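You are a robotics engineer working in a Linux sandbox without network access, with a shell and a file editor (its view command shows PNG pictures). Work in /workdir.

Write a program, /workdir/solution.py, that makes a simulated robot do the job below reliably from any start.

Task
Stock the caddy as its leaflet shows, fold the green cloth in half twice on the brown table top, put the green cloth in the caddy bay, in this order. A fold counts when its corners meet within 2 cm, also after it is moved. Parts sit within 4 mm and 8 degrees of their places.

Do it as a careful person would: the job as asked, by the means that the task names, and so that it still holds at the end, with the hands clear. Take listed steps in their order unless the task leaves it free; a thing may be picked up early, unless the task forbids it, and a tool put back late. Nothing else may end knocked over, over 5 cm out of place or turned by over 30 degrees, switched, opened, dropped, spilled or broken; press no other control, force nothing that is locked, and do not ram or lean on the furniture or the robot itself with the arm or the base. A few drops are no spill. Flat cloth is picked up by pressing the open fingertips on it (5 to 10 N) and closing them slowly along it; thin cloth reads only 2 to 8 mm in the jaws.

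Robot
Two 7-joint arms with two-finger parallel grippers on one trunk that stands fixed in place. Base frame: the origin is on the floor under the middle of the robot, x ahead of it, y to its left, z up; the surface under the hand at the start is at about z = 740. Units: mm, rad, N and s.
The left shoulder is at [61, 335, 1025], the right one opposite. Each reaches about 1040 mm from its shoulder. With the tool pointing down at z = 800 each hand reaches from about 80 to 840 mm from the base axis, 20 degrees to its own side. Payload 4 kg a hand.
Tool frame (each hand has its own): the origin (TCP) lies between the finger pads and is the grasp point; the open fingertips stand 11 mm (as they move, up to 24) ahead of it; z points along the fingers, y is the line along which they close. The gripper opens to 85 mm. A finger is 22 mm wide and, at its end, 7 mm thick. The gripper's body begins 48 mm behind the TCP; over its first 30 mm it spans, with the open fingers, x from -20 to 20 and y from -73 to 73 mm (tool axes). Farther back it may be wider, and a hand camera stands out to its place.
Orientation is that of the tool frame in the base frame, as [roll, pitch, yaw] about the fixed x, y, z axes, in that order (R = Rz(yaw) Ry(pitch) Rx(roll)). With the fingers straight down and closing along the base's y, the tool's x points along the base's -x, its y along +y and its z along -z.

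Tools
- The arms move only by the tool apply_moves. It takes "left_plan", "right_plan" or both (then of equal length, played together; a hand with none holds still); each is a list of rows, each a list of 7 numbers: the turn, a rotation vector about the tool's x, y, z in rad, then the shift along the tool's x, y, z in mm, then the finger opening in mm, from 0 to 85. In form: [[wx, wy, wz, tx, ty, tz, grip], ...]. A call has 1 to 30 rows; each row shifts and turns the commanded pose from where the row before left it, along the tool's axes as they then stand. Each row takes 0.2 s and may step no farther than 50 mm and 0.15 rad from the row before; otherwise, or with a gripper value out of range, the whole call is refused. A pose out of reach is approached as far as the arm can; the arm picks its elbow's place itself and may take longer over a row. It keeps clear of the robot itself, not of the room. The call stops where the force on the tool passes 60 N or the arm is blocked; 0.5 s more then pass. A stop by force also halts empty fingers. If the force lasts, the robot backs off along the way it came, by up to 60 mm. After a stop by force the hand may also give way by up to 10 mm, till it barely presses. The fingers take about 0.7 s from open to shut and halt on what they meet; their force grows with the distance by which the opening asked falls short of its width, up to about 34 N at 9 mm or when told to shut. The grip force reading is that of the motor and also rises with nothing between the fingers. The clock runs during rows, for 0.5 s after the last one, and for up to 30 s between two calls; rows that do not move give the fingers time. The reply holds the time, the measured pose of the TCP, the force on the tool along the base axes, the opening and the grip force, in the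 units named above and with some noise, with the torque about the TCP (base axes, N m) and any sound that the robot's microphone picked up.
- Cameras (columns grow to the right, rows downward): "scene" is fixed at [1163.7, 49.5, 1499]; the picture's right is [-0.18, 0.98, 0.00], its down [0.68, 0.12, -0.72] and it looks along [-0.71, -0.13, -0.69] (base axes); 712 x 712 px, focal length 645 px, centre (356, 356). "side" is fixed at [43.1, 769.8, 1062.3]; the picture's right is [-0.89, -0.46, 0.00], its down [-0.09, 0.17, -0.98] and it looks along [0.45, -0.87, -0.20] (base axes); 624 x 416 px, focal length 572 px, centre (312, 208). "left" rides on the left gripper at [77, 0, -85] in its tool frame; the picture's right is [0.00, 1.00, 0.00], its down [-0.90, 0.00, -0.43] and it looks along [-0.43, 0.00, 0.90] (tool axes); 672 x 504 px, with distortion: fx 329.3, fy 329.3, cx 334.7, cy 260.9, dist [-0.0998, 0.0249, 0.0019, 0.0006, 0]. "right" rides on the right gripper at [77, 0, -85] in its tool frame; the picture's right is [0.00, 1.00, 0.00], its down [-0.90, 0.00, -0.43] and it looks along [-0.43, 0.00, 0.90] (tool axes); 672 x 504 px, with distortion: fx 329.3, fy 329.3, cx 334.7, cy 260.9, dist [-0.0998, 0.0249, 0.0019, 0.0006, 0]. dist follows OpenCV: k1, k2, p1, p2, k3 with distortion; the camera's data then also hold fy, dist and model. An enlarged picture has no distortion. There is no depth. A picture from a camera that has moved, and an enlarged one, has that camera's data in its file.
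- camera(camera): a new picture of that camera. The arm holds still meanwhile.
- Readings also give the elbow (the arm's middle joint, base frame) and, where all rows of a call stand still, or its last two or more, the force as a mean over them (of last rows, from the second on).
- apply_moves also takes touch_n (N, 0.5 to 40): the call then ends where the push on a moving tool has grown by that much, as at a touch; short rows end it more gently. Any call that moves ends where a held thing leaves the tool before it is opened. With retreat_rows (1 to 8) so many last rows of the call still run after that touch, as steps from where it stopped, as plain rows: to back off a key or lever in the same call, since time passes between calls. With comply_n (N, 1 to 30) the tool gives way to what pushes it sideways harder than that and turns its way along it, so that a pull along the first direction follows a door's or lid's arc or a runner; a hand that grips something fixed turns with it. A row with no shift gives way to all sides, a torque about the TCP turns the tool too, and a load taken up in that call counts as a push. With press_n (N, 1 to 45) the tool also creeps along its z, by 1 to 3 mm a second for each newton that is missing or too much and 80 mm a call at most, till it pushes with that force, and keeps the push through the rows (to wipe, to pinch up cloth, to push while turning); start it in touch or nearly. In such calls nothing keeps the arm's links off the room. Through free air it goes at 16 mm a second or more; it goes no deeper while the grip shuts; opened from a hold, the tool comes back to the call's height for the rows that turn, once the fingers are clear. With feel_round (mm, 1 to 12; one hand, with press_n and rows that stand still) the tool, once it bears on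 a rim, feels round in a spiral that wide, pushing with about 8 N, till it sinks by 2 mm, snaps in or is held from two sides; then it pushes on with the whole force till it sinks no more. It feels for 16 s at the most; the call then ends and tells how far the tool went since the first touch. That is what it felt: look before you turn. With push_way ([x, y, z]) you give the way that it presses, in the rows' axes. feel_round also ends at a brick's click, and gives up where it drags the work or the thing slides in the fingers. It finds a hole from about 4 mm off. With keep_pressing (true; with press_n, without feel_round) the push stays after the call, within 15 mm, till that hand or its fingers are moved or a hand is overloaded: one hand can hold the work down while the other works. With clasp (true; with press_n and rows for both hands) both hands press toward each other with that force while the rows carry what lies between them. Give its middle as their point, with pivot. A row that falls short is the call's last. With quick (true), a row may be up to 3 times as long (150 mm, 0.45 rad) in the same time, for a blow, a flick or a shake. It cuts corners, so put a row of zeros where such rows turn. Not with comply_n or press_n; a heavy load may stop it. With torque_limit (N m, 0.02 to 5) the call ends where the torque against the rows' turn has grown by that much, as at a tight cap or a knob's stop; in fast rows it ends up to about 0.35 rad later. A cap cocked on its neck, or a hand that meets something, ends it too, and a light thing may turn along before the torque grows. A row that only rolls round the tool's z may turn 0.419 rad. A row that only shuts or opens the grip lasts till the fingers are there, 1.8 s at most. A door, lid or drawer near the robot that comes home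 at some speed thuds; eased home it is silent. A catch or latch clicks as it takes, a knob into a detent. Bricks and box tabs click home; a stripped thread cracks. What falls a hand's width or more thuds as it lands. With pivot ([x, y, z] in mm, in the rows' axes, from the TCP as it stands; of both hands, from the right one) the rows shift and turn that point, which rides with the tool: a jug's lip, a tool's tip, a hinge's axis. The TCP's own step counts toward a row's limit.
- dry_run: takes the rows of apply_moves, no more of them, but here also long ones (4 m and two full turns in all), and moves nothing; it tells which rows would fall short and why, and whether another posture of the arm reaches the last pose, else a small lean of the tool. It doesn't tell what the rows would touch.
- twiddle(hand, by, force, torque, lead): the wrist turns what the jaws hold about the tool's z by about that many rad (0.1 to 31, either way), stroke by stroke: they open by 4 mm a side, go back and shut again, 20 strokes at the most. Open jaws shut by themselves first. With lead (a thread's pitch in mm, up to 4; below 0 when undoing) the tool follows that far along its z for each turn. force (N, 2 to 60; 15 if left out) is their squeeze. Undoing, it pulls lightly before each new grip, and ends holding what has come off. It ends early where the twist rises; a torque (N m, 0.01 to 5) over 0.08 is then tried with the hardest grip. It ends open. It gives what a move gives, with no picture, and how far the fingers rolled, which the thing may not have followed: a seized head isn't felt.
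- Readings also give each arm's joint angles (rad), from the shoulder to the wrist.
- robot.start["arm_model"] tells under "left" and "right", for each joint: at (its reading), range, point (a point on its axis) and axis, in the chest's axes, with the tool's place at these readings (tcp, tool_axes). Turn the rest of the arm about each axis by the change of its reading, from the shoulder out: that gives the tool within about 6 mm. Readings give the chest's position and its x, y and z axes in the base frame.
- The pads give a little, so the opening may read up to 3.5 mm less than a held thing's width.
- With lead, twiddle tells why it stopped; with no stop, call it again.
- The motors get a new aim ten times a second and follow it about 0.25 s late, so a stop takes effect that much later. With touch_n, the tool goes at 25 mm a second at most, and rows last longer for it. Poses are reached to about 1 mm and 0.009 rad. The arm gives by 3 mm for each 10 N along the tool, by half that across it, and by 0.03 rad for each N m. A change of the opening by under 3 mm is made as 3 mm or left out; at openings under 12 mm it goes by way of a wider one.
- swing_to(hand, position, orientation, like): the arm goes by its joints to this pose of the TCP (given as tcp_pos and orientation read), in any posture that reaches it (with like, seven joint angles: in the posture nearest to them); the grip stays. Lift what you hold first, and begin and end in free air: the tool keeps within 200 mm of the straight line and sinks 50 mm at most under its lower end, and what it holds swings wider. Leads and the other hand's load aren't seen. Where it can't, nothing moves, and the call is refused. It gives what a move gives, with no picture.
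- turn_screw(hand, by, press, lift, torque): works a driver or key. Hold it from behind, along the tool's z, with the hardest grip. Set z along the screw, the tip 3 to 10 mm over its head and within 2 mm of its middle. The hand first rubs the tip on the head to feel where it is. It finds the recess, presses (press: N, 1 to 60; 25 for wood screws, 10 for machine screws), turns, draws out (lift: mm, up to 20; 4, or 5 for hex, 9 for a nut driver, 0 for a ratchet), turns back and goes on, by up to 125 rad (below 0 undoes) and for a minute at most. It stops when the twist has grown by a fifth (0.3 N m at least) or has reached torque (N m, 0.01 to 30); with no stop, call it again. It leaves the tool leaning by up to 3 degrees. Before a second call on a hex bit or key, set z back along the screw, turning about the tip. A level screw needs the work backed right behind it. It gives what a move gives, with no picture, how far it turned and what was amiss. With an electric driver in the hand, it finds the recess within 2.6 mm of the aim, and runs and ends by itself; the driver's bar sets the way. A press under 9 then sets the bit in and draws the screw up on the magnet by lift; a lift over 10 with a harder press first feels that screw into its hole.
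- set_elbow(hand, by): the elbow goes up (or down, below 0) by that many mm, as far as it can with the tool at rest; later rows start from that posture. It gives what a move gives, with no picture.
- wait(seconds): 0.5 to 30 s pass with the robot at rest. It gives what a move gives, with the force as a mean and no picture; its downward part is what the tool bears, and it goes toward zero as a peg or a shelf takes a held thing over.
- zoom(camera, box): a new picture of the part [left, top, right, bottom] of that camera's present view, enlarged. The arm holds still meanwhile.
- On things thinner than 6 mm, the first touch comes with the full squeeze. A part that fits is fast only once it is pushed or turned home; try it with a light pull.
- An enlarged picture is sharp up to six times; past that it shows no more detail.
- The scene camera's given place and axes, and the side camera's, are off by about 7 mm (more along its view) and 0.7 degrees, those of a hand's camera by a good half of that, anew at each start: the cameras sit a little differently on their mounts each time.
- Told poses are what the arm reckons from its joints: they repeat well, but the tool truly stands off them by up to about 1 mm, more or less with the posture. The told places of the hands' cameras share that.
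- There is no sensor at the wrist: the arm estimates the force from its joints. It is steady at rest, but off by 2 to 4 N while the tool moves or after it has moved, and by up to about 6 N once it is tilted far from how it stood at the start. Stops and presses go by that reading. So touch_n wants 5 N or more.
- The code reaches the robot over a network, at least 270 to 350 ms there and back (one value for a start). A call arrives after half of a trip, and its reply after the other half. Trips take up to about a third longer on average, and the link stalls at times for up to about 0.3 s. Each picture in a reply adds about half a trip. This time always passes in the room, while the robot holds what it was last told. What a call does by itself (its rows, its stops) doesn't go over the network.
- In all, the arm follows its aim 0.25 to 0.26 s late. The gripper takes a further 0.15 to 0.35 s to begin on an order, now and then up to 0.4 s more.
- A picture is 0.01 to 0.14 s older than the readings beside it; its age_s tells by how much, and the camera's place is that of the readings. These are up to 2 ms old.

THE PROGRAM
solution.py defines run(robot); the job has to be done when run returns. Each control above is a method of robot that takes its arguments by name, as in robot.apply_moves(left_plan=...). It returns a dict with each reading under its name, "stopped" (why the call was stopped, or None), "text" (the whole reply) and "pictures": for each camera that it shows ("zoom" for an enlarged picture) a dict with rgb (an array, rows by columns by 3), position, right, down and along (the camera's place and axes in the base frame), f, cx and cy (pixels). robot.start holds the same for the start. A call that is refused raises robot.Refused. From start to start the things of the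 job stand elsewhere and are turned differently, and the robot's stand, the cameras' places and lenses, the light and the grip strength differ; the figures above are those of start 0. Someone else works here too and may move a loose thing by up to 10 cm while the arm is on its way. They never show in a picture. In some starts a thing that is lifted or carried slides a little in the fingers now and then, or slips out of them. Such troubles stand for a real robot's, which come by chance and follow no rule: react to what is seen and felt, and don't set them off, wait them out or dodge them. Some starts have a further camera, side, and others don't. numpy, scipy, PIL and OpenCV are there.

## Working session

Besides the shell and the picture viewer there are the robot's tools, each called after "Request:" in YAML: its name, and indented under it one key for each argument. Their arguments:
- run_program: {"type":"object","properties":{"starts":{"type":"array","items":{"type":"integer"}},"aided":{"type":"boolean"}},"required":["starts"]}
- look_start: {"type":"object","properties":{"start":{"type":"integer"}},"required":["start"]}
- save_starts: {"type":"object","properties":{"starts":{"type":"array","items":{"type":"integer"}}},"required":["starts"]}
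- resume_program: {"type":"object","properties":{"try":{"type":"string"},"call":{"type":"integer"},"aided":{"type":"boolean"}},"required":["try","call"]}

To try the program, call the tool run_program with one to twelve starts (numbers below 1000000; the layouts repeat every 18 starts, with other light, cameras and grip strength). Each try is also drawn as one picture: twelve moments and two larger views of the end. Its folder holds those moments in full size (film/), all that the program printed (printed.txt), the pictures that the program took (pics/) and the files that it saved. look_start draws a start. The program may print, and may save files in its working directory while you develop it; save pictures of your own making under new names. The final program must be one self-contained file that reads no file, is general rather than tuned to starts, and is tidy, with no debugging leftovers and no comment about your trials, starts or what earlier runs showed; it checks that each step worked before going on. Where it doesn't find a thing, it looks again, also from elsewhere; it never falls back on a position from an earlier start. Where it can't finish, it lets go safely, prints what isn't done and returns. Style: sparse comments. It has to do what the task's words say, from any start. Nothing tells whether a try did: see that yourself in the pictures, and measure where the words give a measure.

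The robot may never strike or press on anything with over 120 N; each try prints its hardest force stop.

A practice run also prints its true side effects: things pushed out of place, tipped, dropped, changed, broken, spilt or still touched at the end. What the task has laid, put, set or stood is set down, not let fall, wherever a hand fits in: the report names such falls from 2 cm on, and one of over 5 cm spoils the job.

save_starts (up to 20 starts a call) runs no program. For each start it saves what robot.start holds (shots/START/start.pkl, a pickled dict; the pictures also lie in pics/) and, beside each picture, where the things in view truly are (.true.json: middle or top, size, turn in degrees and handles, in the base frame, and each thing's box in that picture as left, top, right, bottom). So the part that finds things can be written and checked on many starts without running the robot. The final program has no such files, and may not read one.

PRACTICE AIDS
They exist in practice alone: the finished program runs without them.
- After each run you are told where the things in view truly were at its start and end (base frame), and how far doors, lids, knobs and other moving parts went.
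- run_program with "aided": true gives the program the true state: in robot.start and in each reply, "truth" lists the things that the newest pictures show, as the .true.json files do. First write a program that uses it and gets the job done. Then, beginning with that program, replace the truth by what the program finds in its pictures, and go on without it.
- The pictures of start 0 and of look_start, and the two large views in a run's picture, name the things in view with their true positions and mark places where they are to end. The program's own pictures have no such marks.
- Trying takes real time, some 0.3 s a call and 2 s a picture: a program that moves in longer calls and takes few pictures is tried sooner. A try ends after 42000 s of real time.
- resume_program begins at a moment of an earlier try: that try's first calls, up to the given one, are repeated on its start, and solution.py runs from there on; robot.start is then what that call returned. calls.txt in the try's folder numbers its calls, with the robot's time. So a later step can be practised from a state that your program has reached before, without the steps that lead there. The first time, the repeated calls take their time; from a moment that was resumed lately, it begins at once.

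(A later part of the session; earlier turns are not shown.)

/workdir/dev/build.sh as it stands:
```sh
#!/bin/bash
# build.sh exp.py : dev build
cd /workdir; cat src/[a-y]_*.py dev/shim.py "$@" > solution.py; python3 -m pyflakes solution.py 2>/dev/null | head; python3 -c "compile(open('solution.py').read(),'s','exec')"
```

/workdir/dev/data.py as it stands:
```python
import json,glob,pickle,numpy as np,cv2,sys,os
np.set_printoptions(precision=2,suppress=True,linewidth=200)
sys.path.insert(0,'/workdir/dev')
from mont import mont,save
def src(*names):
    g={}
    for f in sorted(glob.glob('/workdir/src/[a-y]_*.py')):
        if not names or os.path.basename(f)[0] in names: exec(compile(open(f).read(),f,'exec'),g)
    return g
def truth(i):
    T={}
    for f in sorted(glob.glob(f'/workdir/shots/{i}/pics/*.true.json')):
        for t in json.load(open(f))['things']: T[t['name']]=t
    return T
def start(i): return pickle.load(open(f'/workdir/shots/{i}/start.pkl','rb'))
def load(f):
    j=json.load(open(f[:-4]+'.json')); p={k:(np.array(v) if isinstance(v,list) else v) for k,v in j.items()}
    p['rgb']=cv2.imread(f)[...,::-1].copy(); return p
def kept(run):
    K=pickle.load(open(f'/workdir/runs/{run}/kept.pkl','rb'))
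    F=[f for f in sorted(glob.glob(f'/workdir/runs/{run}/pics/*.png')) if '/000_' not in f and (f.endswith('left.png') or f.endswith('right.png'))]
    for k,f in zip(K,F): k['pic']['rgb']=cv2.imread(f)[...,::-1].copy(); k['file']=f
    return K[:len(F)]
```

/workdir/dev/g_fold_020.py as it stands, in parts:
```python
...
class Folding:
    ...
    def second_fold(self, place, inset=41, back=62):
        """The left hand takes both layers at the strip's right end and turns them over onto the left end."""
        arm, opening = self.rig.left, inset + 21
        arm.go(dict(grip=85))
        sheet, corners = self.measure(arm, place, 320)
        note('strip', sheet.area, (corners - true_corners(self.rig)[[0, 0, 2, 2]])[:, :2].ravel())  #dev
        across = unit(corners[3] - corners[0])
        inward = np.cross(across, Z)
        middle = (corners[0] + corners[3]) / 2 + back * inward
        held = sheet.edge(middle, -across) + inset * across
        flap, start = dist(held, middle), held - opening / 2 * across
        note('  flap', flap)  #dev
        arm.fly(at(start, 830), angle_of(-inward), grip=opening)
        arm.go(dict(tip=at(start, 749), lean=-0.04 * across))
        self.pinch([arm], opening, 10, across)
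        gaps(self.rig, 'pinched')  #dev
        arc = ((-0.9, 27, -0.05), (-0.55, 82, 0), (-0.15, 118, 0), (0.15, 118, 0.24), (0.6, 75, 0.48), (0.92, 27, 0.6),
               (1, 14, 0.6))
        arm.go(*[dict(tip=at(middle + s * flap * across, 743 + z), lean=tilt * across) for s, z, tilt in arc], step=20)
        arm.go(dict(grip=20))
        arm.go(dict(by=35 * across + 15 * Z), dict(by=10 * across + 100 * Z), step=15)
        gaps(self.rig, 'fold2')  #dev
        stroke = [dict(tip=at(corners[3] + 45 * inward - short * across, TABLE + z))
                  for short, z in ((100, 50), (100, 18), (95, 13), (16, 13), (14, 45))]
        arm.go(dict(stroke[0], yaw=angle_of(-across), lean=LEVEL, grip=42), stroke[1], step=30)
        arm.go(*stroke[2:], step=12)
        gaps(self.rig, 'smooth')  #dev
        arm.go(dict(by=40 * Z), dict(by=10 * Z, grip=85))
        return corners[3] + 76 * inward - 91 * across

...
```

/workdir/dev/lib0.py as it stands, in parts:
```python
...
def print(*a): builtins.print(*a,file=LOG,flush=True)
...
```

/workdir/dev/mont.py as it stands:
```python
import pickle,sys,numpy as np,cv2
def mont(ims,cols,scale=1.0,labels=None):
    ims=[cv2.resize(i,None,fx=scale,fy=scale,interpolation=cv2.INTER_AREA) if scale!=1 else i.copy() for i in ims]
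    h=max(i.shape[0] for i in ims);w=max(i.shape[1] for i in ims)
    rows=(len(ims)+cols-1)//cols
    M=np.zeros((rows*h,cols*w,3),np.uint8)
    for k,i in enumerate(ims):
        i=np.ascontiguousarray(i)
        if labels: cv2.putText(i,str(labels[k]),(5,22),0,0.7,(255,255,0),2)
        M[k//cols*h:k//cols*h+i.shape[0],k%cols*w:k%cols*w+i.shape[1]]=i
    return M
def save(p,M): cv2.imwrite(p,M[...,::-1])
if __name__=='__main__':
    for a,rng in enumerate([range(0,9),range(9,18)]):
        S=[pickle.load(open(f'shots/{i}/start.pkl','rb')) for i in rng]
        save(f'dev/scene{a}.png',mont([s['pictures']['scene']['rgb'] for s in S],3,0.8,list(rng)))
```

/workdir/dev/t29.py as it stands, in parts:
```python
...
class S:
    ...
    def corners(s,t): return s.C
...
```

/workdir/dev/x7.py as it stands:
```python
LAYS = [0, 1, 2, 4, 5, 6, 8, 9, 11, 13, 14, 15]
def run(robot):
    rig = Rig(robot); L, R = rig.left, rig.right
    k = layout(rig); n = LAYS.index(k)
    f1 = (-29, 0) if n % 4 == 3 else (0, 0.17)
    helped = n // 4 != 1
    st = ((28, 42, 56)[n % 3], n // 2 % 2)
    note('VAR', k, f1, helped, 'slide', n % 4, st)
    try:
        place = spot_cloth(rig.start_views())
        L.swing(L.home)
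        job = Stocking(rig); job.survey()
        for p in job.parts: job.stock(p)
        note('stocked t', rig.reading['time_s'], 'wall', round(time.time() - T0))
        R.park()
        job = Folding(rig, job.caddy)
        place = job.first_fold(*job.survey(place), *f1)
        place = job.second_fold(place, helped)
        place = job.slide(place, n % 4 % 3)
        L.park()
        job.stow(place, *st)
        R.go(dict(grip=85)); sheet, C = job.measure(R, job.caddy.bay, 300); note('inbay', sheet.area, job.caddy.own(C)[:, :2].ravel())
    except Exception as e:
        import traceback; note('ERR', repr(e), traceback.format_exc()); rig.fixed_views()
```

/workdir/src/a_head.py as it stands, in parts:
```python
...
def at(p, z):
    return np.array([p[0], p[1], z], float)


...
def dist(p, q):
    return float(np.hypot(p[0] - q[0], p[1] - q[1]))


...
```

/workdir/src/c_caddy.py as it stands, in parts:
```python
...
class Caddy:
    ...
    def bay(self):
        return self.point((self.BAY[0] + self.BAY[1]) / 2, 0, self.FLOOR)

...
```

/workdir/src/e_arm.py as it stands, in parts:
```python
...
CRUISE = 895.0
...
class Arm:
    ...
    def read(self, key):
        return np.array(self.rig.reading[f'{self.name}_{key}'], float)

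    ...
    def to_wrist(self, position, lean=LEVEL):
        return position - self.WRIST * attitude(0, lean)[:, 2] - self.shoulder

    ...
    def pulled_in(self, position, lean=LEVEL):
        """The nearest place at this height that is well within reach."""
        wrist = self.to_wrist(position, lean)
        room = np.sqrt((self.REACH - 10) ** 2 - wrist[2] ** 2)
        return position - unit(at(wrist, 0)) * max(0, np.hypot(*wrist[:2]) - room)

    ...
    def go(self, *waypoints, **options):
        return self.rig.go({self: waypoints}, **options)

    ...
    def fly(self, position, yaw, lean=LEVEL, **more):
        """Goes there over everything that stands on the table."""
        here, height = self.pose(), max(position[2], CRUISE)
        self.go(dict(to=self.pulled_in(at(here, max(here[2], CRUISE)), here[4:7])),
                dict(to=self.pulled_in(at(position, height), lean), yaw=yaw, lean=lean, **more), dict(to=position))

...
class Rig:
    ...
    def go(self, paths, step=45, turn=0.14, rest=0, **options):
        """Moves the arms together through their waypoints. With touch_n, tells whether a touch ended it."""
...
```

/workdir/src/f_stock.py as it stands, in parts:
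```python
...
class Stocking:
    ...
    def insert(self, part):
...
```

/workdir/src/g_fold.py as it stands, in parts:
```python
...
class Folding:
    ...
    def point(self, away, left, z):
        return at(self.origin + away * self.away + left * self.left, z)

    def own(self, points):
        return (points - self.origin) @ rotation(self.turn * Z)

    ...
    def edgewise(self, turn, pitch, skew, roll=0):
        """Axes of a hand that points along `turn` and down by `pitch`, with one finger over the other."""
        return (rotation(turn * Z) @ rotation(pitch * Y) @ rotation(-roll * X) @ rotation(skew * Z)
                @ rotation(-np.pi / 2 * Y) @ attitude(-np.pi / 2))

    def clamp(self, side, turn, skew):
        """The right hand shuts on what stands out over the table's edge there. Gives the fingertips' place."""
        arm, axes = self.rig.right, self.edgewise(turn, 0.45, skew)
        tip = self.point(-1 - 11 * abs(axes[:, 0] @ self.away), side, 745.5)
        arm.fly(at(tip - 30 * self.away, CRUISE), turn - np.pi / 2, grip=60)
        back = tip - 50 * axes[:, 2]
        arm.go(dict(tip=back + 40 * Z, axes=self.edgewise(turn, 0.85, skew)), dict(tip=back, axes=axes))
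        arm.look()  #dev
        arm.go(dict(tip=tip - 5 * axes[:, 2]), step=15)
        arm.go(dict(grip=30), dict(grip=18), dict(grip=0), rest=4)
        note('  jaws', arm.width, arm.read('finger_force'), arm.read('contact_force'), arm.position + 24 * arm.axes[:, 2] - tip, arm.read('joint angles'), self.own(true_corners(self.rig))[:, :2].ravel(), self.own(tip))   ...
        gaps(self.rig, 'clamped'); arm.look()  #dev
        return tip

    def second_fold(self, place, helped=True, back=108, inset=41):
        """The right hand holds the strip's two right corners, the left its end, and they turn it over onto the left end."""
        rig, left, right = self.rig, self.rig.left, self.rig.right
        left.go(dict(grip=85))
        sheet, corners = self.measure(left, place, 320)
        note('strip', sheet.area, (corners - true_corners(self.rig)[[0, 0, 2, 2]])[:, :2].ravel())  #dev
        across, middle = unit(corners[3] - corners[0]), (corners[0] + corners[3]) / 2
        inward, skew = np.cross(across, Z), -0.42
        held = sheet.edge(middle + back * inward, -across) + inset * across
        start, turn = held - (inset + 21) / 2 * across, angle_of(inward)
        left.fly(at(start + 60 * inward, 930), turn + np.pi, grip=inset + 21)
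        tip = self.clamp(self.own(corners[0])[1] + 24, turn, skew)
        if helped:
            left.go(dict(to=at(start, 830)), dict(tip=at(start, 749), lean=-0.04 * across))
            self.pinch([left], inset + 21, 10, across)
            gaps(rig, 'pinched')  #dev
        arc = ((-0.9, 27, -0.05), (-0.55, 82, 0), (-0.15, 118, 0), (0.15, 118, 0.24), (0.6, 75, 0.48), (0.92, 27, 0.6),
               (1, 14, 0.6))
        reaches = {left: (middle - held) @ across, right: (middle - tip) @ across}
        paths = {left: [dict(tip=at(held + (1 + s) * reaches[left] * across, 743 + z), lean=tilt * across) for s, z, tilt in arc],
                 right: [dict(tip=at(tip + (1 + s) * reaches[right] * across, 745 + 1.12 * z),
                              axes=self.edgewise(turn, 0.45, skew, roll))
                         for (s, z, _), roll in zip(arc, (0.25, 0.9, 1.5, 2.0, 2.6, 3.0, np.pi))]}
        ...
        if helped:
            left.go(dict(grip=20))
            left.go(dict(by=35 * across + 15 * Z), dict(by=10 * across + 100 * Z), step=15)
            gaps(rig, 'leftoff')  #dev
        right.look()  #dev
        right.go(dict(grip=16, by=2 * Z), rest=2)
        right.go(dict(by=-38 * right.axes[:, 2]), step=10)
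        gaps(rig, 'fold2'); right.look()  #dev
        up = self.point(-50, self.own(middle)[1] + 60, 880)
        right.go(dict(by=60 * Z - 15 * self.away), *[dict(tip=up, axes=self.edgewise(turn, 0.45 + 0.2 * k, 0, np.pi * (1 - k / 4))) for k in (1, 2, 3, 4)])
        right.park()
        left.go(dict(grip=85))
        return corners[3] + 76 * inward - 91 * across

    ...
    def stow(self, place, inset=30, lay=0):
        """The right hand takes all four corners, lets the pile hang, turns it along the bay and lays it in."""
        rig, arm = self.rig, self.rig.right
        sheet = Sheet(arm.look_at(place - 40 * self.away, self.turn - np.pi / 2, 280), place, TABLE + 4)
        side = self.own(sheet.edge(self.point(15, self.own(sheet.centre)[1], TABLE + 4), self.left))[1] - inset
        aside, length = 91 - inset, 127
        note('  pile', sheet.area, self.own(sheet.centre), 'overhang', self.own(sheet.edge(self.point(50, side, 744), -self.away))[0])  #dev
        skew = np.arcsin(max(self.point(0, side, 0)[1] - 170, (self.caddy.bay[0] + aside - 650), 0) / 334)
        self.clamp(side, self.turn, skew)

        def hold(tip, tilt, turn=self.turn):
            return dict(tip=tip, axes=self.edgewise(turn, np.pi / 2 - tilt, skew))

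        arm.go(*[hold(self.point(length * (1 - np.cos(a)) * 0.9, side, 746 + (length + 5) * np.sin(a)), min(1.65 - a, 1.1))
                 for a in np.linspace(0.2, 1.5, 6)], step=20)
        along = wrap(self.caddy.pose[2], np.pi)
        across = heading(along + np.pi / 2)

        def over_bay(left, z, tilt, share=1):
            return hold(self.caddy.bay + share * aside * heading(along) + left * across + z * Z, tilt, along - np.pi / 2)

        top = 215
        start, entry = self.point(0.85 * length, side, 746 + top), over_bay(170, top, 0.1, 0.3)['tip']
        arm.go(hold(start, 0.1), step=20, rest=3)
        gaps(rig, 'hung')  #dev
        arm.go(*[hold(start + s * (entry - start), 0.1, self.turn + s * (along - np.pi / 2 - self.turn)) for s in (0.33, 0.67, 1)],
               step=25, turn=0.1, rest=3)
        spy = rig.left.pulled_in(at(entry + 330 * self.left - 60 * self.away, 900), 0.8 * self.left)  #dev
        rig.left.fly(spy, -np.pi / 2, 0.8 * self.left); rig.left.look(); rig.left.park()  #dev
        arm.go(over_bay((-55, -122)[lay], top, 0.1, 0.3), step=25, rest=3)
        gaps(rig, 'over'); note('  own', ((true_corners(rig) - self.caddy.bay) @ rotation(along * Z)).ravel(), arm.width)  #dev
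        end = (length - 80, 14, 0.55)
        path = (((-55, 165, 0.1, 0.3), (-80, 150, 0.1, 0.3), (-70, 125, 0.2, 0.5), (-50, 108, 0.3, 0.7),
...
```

```bash
cd /workdir && cat dev/t29.py && dev/build.sh dev/x7.py && python3 dev/t29.py 2>&1 | tail -40
```

```text
# kinematic mock of the cloth part: checks reach and hand-hand distance for all layouts
import sys; sys.path.insert(0,'dev')
from data import *
g=src(); notes=[]; g.update(note=lambda *a:notes.append(a),gaps=lambda *a:None,peek=lambda *a:None,true_corners=lambda r:np.zeros((4,3))); globals().update(g)
class Rb: pass
def mock(rig,stat,cad):
    def play(plans,**o):
        for k in range(len(next(iter(plans.values())))):
            for arm,rows in plans.items():
                r=np.array(rows[k]); A=arm.axes; p=arm.position+A@r[3:6]; A=A@rotation(r[:3]); arm.grip=r[6]
                assert np.linalg.norm(r[:3])<0.15 and np.linalg.norm(r[3:6])<50,r
                rig.reading[f'{arm.name}_tcp_pos']=p; rig.reading[f'{arm.name}_orientation']=Rotation.from_matrix(A).as_euler('xyz')
                yaw,lean=yaw_and_lean(A); stat[arm.name]=max(stat.get(arm.name,0),np.linalg.norm(arm.to_wrist(p,lean)))
                stat['near']=min(stat.get('near',999),np.linalg.norm(arm.to_wrist(p,lean)))
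                stat['roll']=min(stat.get('roll',9),np.pi-abs(arm.roll(p,yaw,lean)-np.pi)) if np.linalg.norm(lean)<.7 else stat.get('roll',9); stat['base']=min(stat.get('base',999),dist(rig.right.to_wrist(p,lean)+rig.right.shoulder,rig.left.shoulder)) if arm is rig.right else stat.get('base',999)
            pts=[a.position+np.r_[hand_points(a.grip),[(*q[:2],z) for q in 46*ring(12) for z in range(-140,-330,-30)]]@a.axes.T for a in (rig.left,rig.right)]
            stat['gap']=min(stat.get('gap',999),np.linalg.norm(pts[0][:,None]-pts[1],axis=-1).min())
            P=np.r_[pts[0],pts[1]]; stat['parts']=min(stat.get('parts',999),clearance(P,stat['posts']))
            own=cad.own(P); outside=(abs(own[:,:2])-Caddy.HALF).max(1); inside=np.min([own[:,0]-Caddy.BAY[0],Caddy.BAY[1]-own[:,0],Caddy.BAY[2]-abs(own[:,1])],0)
            stat['wall']=min(stat.get('wall',99),np.max([outside,inside,own[:,2]-770],0).min())
            stat['table']=min(stat.get('table',99),np.maximum(P[:,2]-740,FRONT-P[:,0]).min())
    rig.play=play
class S:
    area=0
    def __init__(s,C): s.C=np.array(C,float); s.centre=s.C.mean(0)
    def edge(s,o,w):
        P=s.C[:,:2].astype(np.float32); t=0
        while cv2.pointPolygonTest(P,tuple((o+t*w)[:2]),False)>0: t+=1
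        return o+t*w
    def unmoved(s,*a): return True
    def corners(s,t): return s.C
for i in range(18):
    r=Rb(); r.start=start(i); rig=Rig(r); rig.reading=dict(rig.reading); T=truth(i); c=T['blue caddy']; cad=Caddy(*c['centre'][:2],np.radians(c['yaw']+90))
    J=Folding(rig,cad); C=np.array(T['green cloth']['own_corners']); L,R=rig.left,rig.right
    FRONT=T['brown table top']['top'][0]-350; J.note_edge(np.array([T['brown table top']['top'][0]-350,0,740]),X)
    for a in (L,R): rig.reading[f'{a.name}_tcp_pos']=a.home; rig.reading[f'{a.name}_orientation']=Rotation.from_matrix(attitude(np.pi)).as_euler('xyz'); a.look=lambda:None
    rect=lambda a,b,c,d:[J.point(a,c,744),J.point(b,c,744),J.point(b,d,744),J.point(a,d,744)]
    out=[]
    def phase(f):
        stat=dict(posts=[(cad.point(*p.seat),p.radius,p.seat[2]+p.height) for p in leaflet_parts()]); mock(rig,stat,cad); v=f(); del stat['posts']
        out.append(' '.join(f'{k[0]}{round(float(v),1 if k=="roll" else None)}' for k,v in stat.items())); return v
    notes.clear(); J.pinch=lambda arms,*a:[a.go(dict(grip=0)) for a in arms]; g['true_corners']=lambda r:np.zeros((4,3))
    p=phase(lambda:J.first_fold(S(C),C))
    def rect(a,b,c,d,sl): o=J.point(0,250,744); A=rotation(-sl*Z); return [o+A@[x,y,0] for x,y in ((a,c),(b,c),(b,d),(a,d))]
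    g['Sheet']=lambda *a:S(rect(0,152,-182,182,.17)); p=phase(lambda:J.second_fold(p))
    def push():
        q=J.slide(p,i%3); L.park(); return q
    S.turn=lambda s:-.17
    g['Sheet']=lambda *a:S(rect(0,152,0,182,.17)); p=phase(push)
    g['Sheet']=lambda *a:S(rect(-27,125,0,182,0)); phase(lambda:J.stow(p,28,i%2))
    print(i,'out',round(notes[0][1],1),' | '.join(out))
0 out 0.0 l562 n384 r1.3 b509 g161 p57 w44 t-1 r595 | l673 n358 r1.4 b193 g20 p25 w12 t3 r500 | l546 n441 r2.6 b999 g451 p99 w99 t4 | r668 n417 r2.0 b166 g124 p99 w6 t4 l518
1 out 0.3 l636 n446 r1.5 b542 g180 p61 w43 t-4 r706 | l673 n400 r1.6 b102 g48 p28 w25 t3 r625 | l579 n403 r2.7 b999 g564 p99 w99 t12 | r742 n440 r2.2 b187 g54 p99 w3 t3 l575
2 out 0.0 l568 n373 r1.2 b527 g162 p99 w50 t-1 r556 | l688 n346 r1.4 b214 g18 p99 w13 t3 r479 | l480 n366 r2.5 b999 g432 p99 w99 t12 | r666 n411 r2.0 b165 g139 p31 w6 t4 l464
3 out 0.0 l595 n409 r1.5 b489 g161 p99 w64 t-1 r617 | l666 n380 r1.5 b131 g33 p99 w37 t3 r565 | l570 n456 r2.7 b999 g512 p99 w99 t4 | r690 n427 r2.1 b167 g90 p48 w6 t4 l465
4 out 0.0 l580 n357 r1.2 b555 g162 p69 w47 t-1 r604 | l712 n323 r1.3 b245 g11 p20 w13 t3 r463 | l497 n387 r2.4 b999 g400 p99 w99 t12 | r645 n409 r1.9 b192 g170 p99 w6 t4 l464
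5 out 0.0 l588 n403 r1.6 b458 g161 p57 w51 t-1 r682 | l641 n388 r1.6 b91 g35 p24 w12 t3 r603 | l530 n357 r2.7 b999 g552 p99 w99 t12 | r715 n432 r2.1 b169 g58 p99 w3 t4 l587
6 out 0.0 l571 n366 r1.2 b536 g161 p84 w58 t-1 r563 | l696 n337 r1.3 b225 g17 p35 w27 t3 r468 | l559 n438 r2.5 b999 g418 p99 w99 t4 | r660 n410 r2.0 b172 g150 p99 w6 t4 l463
7 out 0.0 l542 n362 r1.6 b436 g161 p64 w47 t-1 r637 | l614 n374 r1.6 b107 g18 p20 w17 t3 r580 | l481 n315 r2.7 b999 g540 p99 w99 t12 | r686 n421 r2.2 b165 g67 p99 w4 t4 l506
8 out 0.0 l570 n372 r1.2 b530 g159 p57 w44 t-1 r600 | l691 n344 r1.4 b218 g17 p18 w12 t3 r476 | l482 n369 r2.5 b999 g428 p99 w99 t12 | r664 n411 r2.0 b168 g143 p99 w6 t4 l500
9 out 0.0 l610 n420 r1.2 b540 g156 p57 w48 t-1 r670 | l708 n376 r1.4 b195 g32 p20 w13 t3 r508 | l591 n452 r2.6 b999 g447 p99 w99 t4 | r671 n430 r2.0 b199 g143 p99 w6 t4 l553
10 out 0.0 l563 n385 r1.3 b514 g162 p57 w48 t-1 r603 | l678 n356 r1.4 b200 g19 p21 w17 t3 r493 | l474 n358 r2.5 b999 g446 p99 w99 t12 | r669 n417 r2.0 b165 g129 p99 w6 t4 l496
11 out 0.0 l576 n359 r1.2 b550 g158 p59 w47 t-1 r603 | l707 n326 r1.3 b241 g12 p21 w17 t3 r464 | l493 n382 r2.4 b999 g403 p99 w99 t12 | r648 n410 r1.9 b188 g167 p99 w6 t4 l486
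12 out 0.0 l562 n384 r1.3 b509 g156 p51 w50 t-1 r634 | l672 n358 r1.4 b193 g20 p32 w22 t3 r500 | l546 n441 r2.6 b999 g451 p99 w99 t4 | r670 n417 r2.0 b174 g126 p99 w6 t4 l543
13 out 0.0 l623 n394 r1.2 b575 g159 p57 w50 t-1 r635 | l737 n350 r1.3 b237 g25 p20 w13 t3 r469 | l529 n409 r2.5 b999 g405 p99 w99 t12 | r642 n423 r1.9 b237 g183 p99 w6 t4 l547
14 out 0.0 l646 n456 r1.5 b533 g160 p57 w44 t-1 r698 | l711 n396 r1.5 b157 g46 p24 w12 t3 r570 | l564 n422 r2.7 b999 g503 p99 w99 t12 | r690 n441 r2.0 b229 g104 p99 w4 t4 l621
15 out 0.0 l563 n368 r1.5 b463 g161 p99 w44 t-1 r661 | l635 n370 r1.5 b138 g15 p99 w12 t3 r550 | l526 n434 r2.7 b999 g506 p99 w99 t4 | r665 n420 r2.1 b165 g86 p47 w6 t4 l466
16 out 0.0 l602 n417 r1.4 b516 g157 p67 w55 t-1 r667 | l689 n380 r1.5 b167 g34 p21 w16 t3 r532 | l510 n385 r2.6 b999 g475 p99 w99 t12 | r695 n431 r2.0 b166 g113 p99 w6 t4 l527
17 out 0.0 l581 n356 r1.2 b557 g162 p61 w47 t-1 r562 | l714 n321 r1.3 b248 g10 p20 w17 t3 r463 | l498 n388 r2.4 b999 g397 p99 w99 t12 | r643 n409 r1.9 b195 g173 p99 w6 t4 l483
```

```bash
cd /workdir && grep -n "def hand_points" -A22 src/f_stock.py && python3 - <<'E'
import re
s=open('dev/t29.py').read()
s=s.replace("stat['gap']=min(stat.get('gap',999),np.linalg.norm(pts[0][:,None]-pts[1],axis=-1).min())",
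"D=np.linalg.norm(pts[0][:,None]-pts[1],axis=-1); a_,b_=np.unravel_index(D.argmin(),D.shape)\n            if D.min()<stat.get('gap',999) and D.min()<25 and VERB: WH[0]=(round(D.min()),(pts[0][a_]-rig.left.position)@rig.left.axes,(pts[1][b_]-rig.right.position)@rig.right.axes,rig.left.position,rig.right.position,rig.left.grip,rig.right.grip)\n            stat['gap']=min(stat.get('gap',999),D.min())")
s=s.replace("class Rb: pass","class Rb: pass\nVERB=len(sys.argv)>1; WH=[None]; np.set_printoptions(precision=0,suppress=True)")
s=s.replace("    print(i,'out'","    if VERB: print(WH[0]); WH[0]=None\n    print(i,'out'")
open('dev/t29.py','w').write(s)
E
python3 dev/t29.py v | grep -v out
```

```text
4:def hand_points(grip):
5-    """Points on the outside of the fingers, the gripper and its camera, in the tool frame."""
6-    tip, half = tip_reach(grip), grip / 2
7-    points = [(x * wide, y * side, z) for x in (-1, 0, 1) for y in (-1, 1) for wide, side, z in (
8-        (11, half, tip), (11, half + 8, tip), (11, half + 11, tip - 18), (12, half + 16, tip - 35), (16, half + 27, tip - 48),
9-        (20, 63 + grip / 8, -52), (20, 63 + grip / 8, -80), (20, 30, -48))]
10-    points += [(*p[:2], z) for p in 45 * ring(12) for z in (-80, -120)]
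11-    points += [(x, y, -72) for x in (45, 65, 95) for y in (-46, -23, 0, 23, 46)]
12-    return np.array(points, float)
13-
14-
15-def clearance(points, posts):
16-    """Least distance of the points from upright cylinders (place, radius, top)."""
17-    return min([np.maximum(np.hypot(*(points[:, :2] - place[:2]).T) - radius, points[:, 2] - top).min()
18-                for place, radius, top in posts] + [99.0])
19-
20-
21-def upright_tilt(axis):
22-    """How far the hand leans, away from its camera, when a part with this axis in the tool frame is upright."""
23-    return np.arctan2(axis[0], -axis[2])
24-
25-
26-def resting_tilt(axis):
(20, array([-45.,   0., -80.]), array([ 95.,  46., -72.]), array([ 466., -157.,  930.]), array([ 317., -213.,  929.]), np.float64(62.0), np.float64(60.0))
None
(18, array([-22.,  39., -80.]), array([ 95.,  46., -72.]), array([ 466., -178.,  930.]), array([ 325., -260.,  940.]), np.float64(62.0), np.float64(60.0))
None
(11, array([-39.,  22., -80.]), array([ 95.,  46., -72.]), array([ 466., -210.,  930.]), array([ 325., -281.,  940.]), np.float64(62.0), np.float64(60.0))
None
(17, array([-20.,  71., -80.]), array([ 95.,  46., -72.]), array([ 466., -190.,  930.]), array([ 333., -298.,  952.]), np.float64(62.0), np.float64(60.0))
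(18, array([-20.,  71., -80.]), array([ 95.,  46., -72.]), array([466., -70., 930.]), array([ 325., -191.,  940.]), np.float64(62.0), np.float64(60.0))
(17, array([-22.,  39., -80.]), array([ 95.,  46., -72.]), array([ 466., -182.,  930.]), array([ 325., -263.,  940.]), np.float64(62.0), np.float64(60.0))
None
(19, array([-22.,  39., -80.]), array([ 95.,  46., -72.]), array([ 466., -164.,  930.]), array([ 325., -251.,  940.]), np.float64(62.0), np.float64(60.0))
(12, array([-39.,  22., -80.]), array([ 95.,  46., -72.]), array([ 466., -207.,  930.]), array([ 325., -279.,  940.]), np.float64(62.0), np.float64(60.0))
(20, array([-45.,  -0., -80.]), array([ 95.,  46., -72.]), array([ 466., -156.,  930.]), array([ 317., -213.,  929.]), np.float64(62.0), np.float64(60.0))
None
None
(15, array([-20.,  71., -80.]), array([ 95.,  46., -72.]), array([ 466., -102.,  930.]), array([ 325., -212.,  940.]), np.float64(62.0), np.float64(60.0))
None
(10, array([-39.,  22., -80.]), array([ 95.,  46., -72.]), array([ 466., -213.,  930.]), array([ 325., -282.,  940.]), np.float64(62.0), np.float64(60.0))
```

```bash
cd /workdir && python3 - <<'E'
s=open('src/g_fold.py').read()
s=s.replace("""        left.fly(at(start + 60 * inward, 930), turn + np.pi, grip=inset + 21)
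        tip = self.clamp(self.own(corners[0])[1] + 24, turn, skew)
        if helped:
            left.go(dict(to=at(start, 830)), dict(tip=at(start, 749), lean=-0.04 * across))
""","""        left.fly(at(start + 40 * inward + 200 * across, 930), turn + np.pi, grip=inset + 21)
        tip = self.clamp(self.own(corners[0])[1] + 24, turn, skew)
        if helped:
            left.go(dict(to=at(start, 830)), dict(tip=at(start, 749), lean=-0.04 * across))
""")
s=s.replace("""        inward, skew = np.cross(across, Z), -0.42
""","""        inward = np.cross(across, Z)
        skew = -0.42 if corners[3][1] < 230 else -0.55
""")
s=s.replace("(self.caddy.bay[0] + aside - 650)","(self.caddy.bay[0] + aside - 610)")
open('src/g_fold.py','w').write(s)
E
python3 dev/t29.py v | cut -d'|' -f2,4; python3 - <<'E'
import sys; sys.path.insert(0,'/workdir/dev')
from data import *
for i in range(18):
    T=truth(i); print(i, T['blue caddy']['centre'][:2], T['brown table top']['top'][0]-350, end=' ; ')
E
```

```text
None
 l605 n358 r1.4 b193 g69 p25 w12 t3 r500 | r643 n417 r2.0 b198 g134 p99 w6 t4 l518
None
 l630 n400 r1.6 b102 g69 p28 w25 t3 r625 | r742 n440 r2.2 b187 g54 p99 w3 t3 l575
None
 l621 n346 r1.4 b214 g69 p99 w13 t3 r479 | r666 n411 r2.0 b165 g139 p31 w6 t4 l464
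None
 l593 n380 r1.5 b131 g69 p99 w37 t3 r565 | r690 n427 r2.1 b167 g90 p48 w6 t4 l465
None
 l649 n323 r1.3 b245 g69 p20 w13 t3 r463 | r645 n409 r1.9 b193 g170 p99 w6 t4 l464
None
 l584 n388 r1.6 b91 g69 p24 w12 t3 r603 | r715 n432 r2.1 b169 g58 p99 w3 t4 l587
None
 l630 n337 r1.3 b225 g69 p35 w27 t3 r468 | r653 n410 r2.0 b181 g152 p99 w6 t4 l463
None
 l539 n374 r1.6 b107 g69 p20 w17 t3 r580 | r686 n421 r2.2 b165 g67 p99 w4 t4 l506
None
 l625 n344 r1.4 b218 g69 p18 w12 t3 r476 | r633 n411 r2.0 b209 g154 p99 w6 t4 l500
None
 l639 n376 r1.4 b195 g69 p20 w13 t3 r508 | r641 n420 r2.0 b240 g152 p99 w6 t4 l553
None
 l610 n356 r1.4 b200 g69 p21 w17 t3 r493 | r651 n417 r2.0 b188 g135 p99 w6 t4 l496
None
 l643 n326 r1.3 b241 g69 p21 w17 t3 r464 | r620 n410 r1.9 b226 g177 p99 w6 t4 l486
None
 l604 n358 r1.4 b193 g69 p32 w22 t3 r500 | r630 n417 r2.0 b213 g139 p99 w6 t4 l543
None
 l671 n350 r1.3 b237 g69 p20 w13 t3 r469 | r611 n382 r1.9 b277 g192 p99 w6 t4 l547
None
 l640 n396 r1.5 b157 g69 p24 w12 t3 r570 | r689 n412 r2.0 b271 g104 p93 w0 t3 l621
None
 l563 n370 r1.5 b138 g69 p99 w12 t3 r550 | r665 n420 r2.1 b165 g86 p47 w6 t4 l466
None
 l617 n380 r1.5 b167 g69 p21 w16 t3 r532 | r688 n431 r2.0 b175 g116 p99 w6 t4 l527
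None
 l650 n321 r1.3 b248 g69 p20 w17 t3 r463 | r619 n409 r1.9 b228 g182 p99 w6 t4 l483
0 [570.0, -308.0] 330.0 ; 1 [617.0, -214.0] 430.0 ; 2 [559.0, -338.0] 330.0 ; 3 [586.0, -272.0] 380.0 ; 4 [513.0, -364.0] 330.0 ; 5 [610.0, -221.0] 380.0 ; 6 [521.0, -358.0] 330.0 ; 7 [538.0, -224.0] 330.0 ; 8 [556.0, -333.0] 330.0 ; 9 [604.0, -321.0] 380.0 ; 10 [553.0, -318.0] 330.0 ; 11 [550.0, -361.0] 330.0 ; 12 [587.0, -319.0] 330.0 ; 13 [600.0, -366.0] 380.0 ; 14 [668.0, -265.0] 430.0 ; 15 [571.0, -253.0] 330.0 ; 16 [568.0, -298.0] 380.0 ; 17 [545.0, -367.0] 330.0 ; 
```

```bash
cd /workdir && sed -i 's/(self.caddy.bay\[0\] + aside - 610)/(self.caddy.bay[0] + aside - 650)/' src/g_fold.py && python3 - <<'E'
s=open('dev/t29.py').read()
s=s.replace("                stat['near']=","                if VERB and arm is rig.right and (np.linalg.norm(arm.to_wrist(p,lean))>712 or dist(rig.right.to_wrist(p,lean)+rig.right.shoulder,rig.left.shoulder)<115): print('   R',p,round(np.linalg.norm(arm.to_wrist(p,lean))),rig.right.to_wrist(p,lean)+rig.right.shoulder,rig.left.shoulder,round(arm.grip))\n                stat['near']=")
open('dev/t29.py','w').write(s)
E
python3 dev/t29.py v | grep -B14 -E '^(1|5) out' | cut -c1-150
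```

```text
None
0 out 0.0 l562 n384 r1.3 b509 g161 p57 w44 t-1 r595 | l605 n358 r1.4 b193 g69 p25 w12 t3 r500 | l546 n441 r2.6 b999 g451 p99 w99 t4 | r668 n417 r2.0 b
   R [366. 216. 890.] 581 [ 119.  241. 1075.] [  60.  335. 1025.] 16
   R [361. 210. 894.] 593 [ 118.  252. 1082.] [  60.  335. 1025.] 16
   R [362. 210. 895.] 594 [ 125.  251. 1091.] [  60.  335. 1025.] 16
   R [362. 210. 896.] 594 [ 132.  250. 1099.] [  60.  335. 1025.] 16
   R [395. 301. 895.] 742 [ 395.  301. 1205.] [  60.  335. 1025.] 60
   R [536. 292. 983.] 717 [ 507.  170. 1267.] [  60.  335. 1025.] 0
   R [536. 292. 983.] 717 [ 507.  170. 1267.] [  60.  335. 1025.] 0
   R [536. 292. 983.] 717 [ 507.  170. 1267.] [  60.  335. 1025.] 0
   R [536. 292. 983.] 717 [ 507.  170. 1267.] [  60.  335. 1025.] 0
None
1 out 0.3 l636 n446 r1.5 b542 g180 p61 w43 t-4 r706 | l630 n400 r1.6 b102 g69 p28 w25 t3 r625 | l579 n403 r2.7 b999 g564 p99 w99 t12 | r742 n440 r2.2 
--
3 out 0.0 l595 n409 r1.5 b489 g161 p99 w64 t-1 r617 | l593 n380 r1.5 b131 g69 p99 w37 t3 r565 | l570 n456 r2.7 b999 g512 p99 w99 t4 | r690 n427 r2.1 b
None
4 out 0.0 l580 n357 r1.2 b555 g162 p69 w47 t-1 r604 | l649 n323 r1.3 b245 g69 p20 w13 t3 r463 | l497 n387 r2.4 b999 g400 p99 w99 t12 | r645 n409 r1.9 
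   R [320. 216. 885.] 559 [  70.  223. 1067.] [  59.  335. 1025.] 16
   R [316. 209. 890.] 571 [  69.  234. 1075.] [  59.  335. 1025.] 16
   R [311. 203. 894.] 583 [  68.  245. 1082.] [  59.  335. 1025.] 16
   R [312. 203. 895.] 583 [  75.  244. 1091.] [  59.  335. 1025.] 16
   R [312. 203. 896.] 583 [  82.  243. 1099.] [  59.  335. 1025.] 16
   R [313. 203. 896.] 583 [  89.  241. 1107.] [  59.  335. 1025.] 16
   R [313. 203. 897.] 583 [  97.  240. 1116.] [  59.  335. 1025.] 16
   R [314. 203. 897.] 584 [ 105.  239. 1123.] [  59.  335. 1025.] 16
   R [314. 203. 898.] 584 [ 113.  237. 1131.] [  59.  335. 1025.] 16
   R [345. 294. 895.] 715 [ 345.  294. 1205.] [  59.  335. 1025.] 60
None
5 out 0.0 l588 n403 r1.6 b458 g161 p57 w51 t-1 r682 | l584 n388 r1.6 b91 g69 p24 w12 t3 r603 | l530 n357 r2.7 b999 g552 p99 w99 t12 | r715 n432 r2.1 b
```

```bash
cd /workdir && python3 - <<'E'
s=open('src/g_fold.py').read()
s=s.replace("arm.fly(at(tip - 30 * self.away, CRUISE), turn - np.pi / 2, grip=60)","arm.fly(arm.pulled_in(at(tip - 30 * self.away, CRUISE)), turn - np.pi / 2, grip=60)")
s=s.replace("""        up = self.point(-50, self.own(middle)[1] + 60, 880)
        right.go(dict(by=60 * Z - 15 * self.away), *[dict(tip=up, axes=self.edgewise(turn, 0.45 + 0.2 * k, 0, np.pi * (1 - k / 4))) for k in (1, 2, 3, 4)])
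""","""        up = self.point(-50, self.own(middle)[1] - 30, 880)
        right.go(dict(by=60 * Z - 15 * self.away),
                 *[dict(tip=up, axes=self.edgewise(turn, 0.45 + 0.8 * s, skew * (1 - s), np.pi * (1 - s))) for s in (0.25, 0.5, 0.75, 1)])
""")
s=s.replace("""        arm.go(hold(start, 0.1), step=20, rest=3)
""","""        start += 0.1 * (entry - start)
        arm.go(hold(start, 0.1), step=20, rest=3)
""")
open('src/g_fold.py','w').write(s)
E
python3 dev/t29.py v | cut -d'|' -f2,4 | grep -v None; dev/build.sh dev/x7.py
```

```text
 l605 n334 r1.4 b234 g69 p25 w12 t3 r468 | r655 n417 r2.0 b166 g147 p99 w6 t4 l518
 l630 n392 r1.6 b141 g69 p28 w25 t3 r598 | r706 n440 r2.2 b187 g78 p99 w3 t3 l575
 l621 n316 r1.4 b255 g69 p99 w13 t3 r463 | r646 n411 r2.0 b165 g163 p31 w6 t4 l464
 l593 n366 r1.5 b159 g69 p99 w37 t3 r544 | r678 n427 r2.1 b167 g91 p48 w6 t4 l465
 l649 n286 r1.3 b286 g69 p20 w13 t3 r463 | r628 n409 r1.9 b192 g191 p99 w6 t4 l464
 l584 n377 r1.6 b122 g69 p24 w12 t3 r584 | r706 n432 r2.1 b169 g64 p99 w3 t4 l587
 l630 n304 r1.3 b265 g69 p35 w27 t3 r463 | r641 n410 r2.0 b172 g173 p99 w6 t4 l463
 l539 n361 r1.6 b118 g69 p20 w17 t3 r570 | r686 n421 r2.2 b165 g72 p99 w4 t4 l506
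 l625 n313 r1.4 b258 g69 p18 w12 t3 r464 | r650 n411 r2.0 b168 g166 p99 w6 t4 l500
 l639 n318 r1.4 b249 g69 p20 w13 t3 r469 | r661 n430 r2.0 b199 g152 p99 w6 t4 l553
 l610 n327 r1.4 b240 g69 p21 w17 t3 r468 | r653 n417 r2.0 b165 g153 p99 w6 t4 l496
 l643 n289 r1.3 b281 g69 p21 w17 t3 r464 | r635 n410 r1.9 b188 g188 p99 w6 t4 l486
 l604 n335 r1.4 b233 g69 p32 w22 t3 r468 | r670 n417 r2.0 b174 g147 p99 w6 t4 l543
 l671 n278 r1.3 b289 g69 p20 w13 t3 r463 | r642 n423 r1.9 b237 g192 p99 w6 t4 l547
 l640 n349 r1.5 b195 g69 p24 w12 t3 r539 | r690 n441 r2.0 b229 g104 p99 w4 t4 l621
 l563 n356 r1.5 b150 g69 p99 w12 t3 r538 | r658 n420 r2.1 b165 g97 p47 w6 t4 l466
 l617 n328 r1.5 b192 g69 p21 w16 t3 r509 | r679 n431 r2.0 b166 g125 p99 w6 t4 l527
 l650 n283 r1.3 b288 g69 p20 w17 t3 r463 | r628 n409 r1.9 b195 g194 p99 w6 t4 l483
```

```bash
cd /workdir && sed -i 's/up = self.point(-50, self.own(middle)\[1\] - 30, 880)/up = self.point(-50, 70 - self.origin[1], 880)/' src/g_fold.py && python3 dev/t29.py v | cut -d'|' -f2 | grep -v None | tr '\n' ' '; dev/build.sh dev/x7.py
```

```text
 l605 n357 r1.4 b213 g69 p25 w12 t3 r480   l630 n365 r1.6 b141 g69 p28 w25 t3 r598   l621 n346 r1.4 b212 g69 p99 w13 t3 r480   l593 n367 r1.5 b159 g69 p99 w37 t3 r544   l649 n323 r1.3 b212 g69 p20 w13 t3 r480   l584 n366 r1.6 b122 g69 p24 w12 t3 r584   l630 n337 r1.3 b211 g69 p35 w27 t3 r480   l539 n356 r1.6 b118 g69 p20 w17 t3 r570   l625 n344 r1.4 b212 g69 p18 w12 t3 r480   l639 n372 r1.4 b218 g69 p20 w13 t3 r487   l610 n356 r1.4 b212 g69 p21 w17 t3 r480   l643 n326 r1.3 b210 g69 p21 w17 t3 r481   l604 n357 r1.4 b212 g69 p32 w22 t3 r481   l671 n350 r1.3 b217 g69 p20 w13 t3 r486   l640 n364 r1.5 b195 g69 p24 w12 t3 r539   l563 n357 r1.5 b150 g69 p99 w12 t3 r538   l617 n365 r1.5 b192 g69 p21 w16 t3 r509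   l650 n321 r1.3 b211 g69 p20 w17 t3 r480  
```

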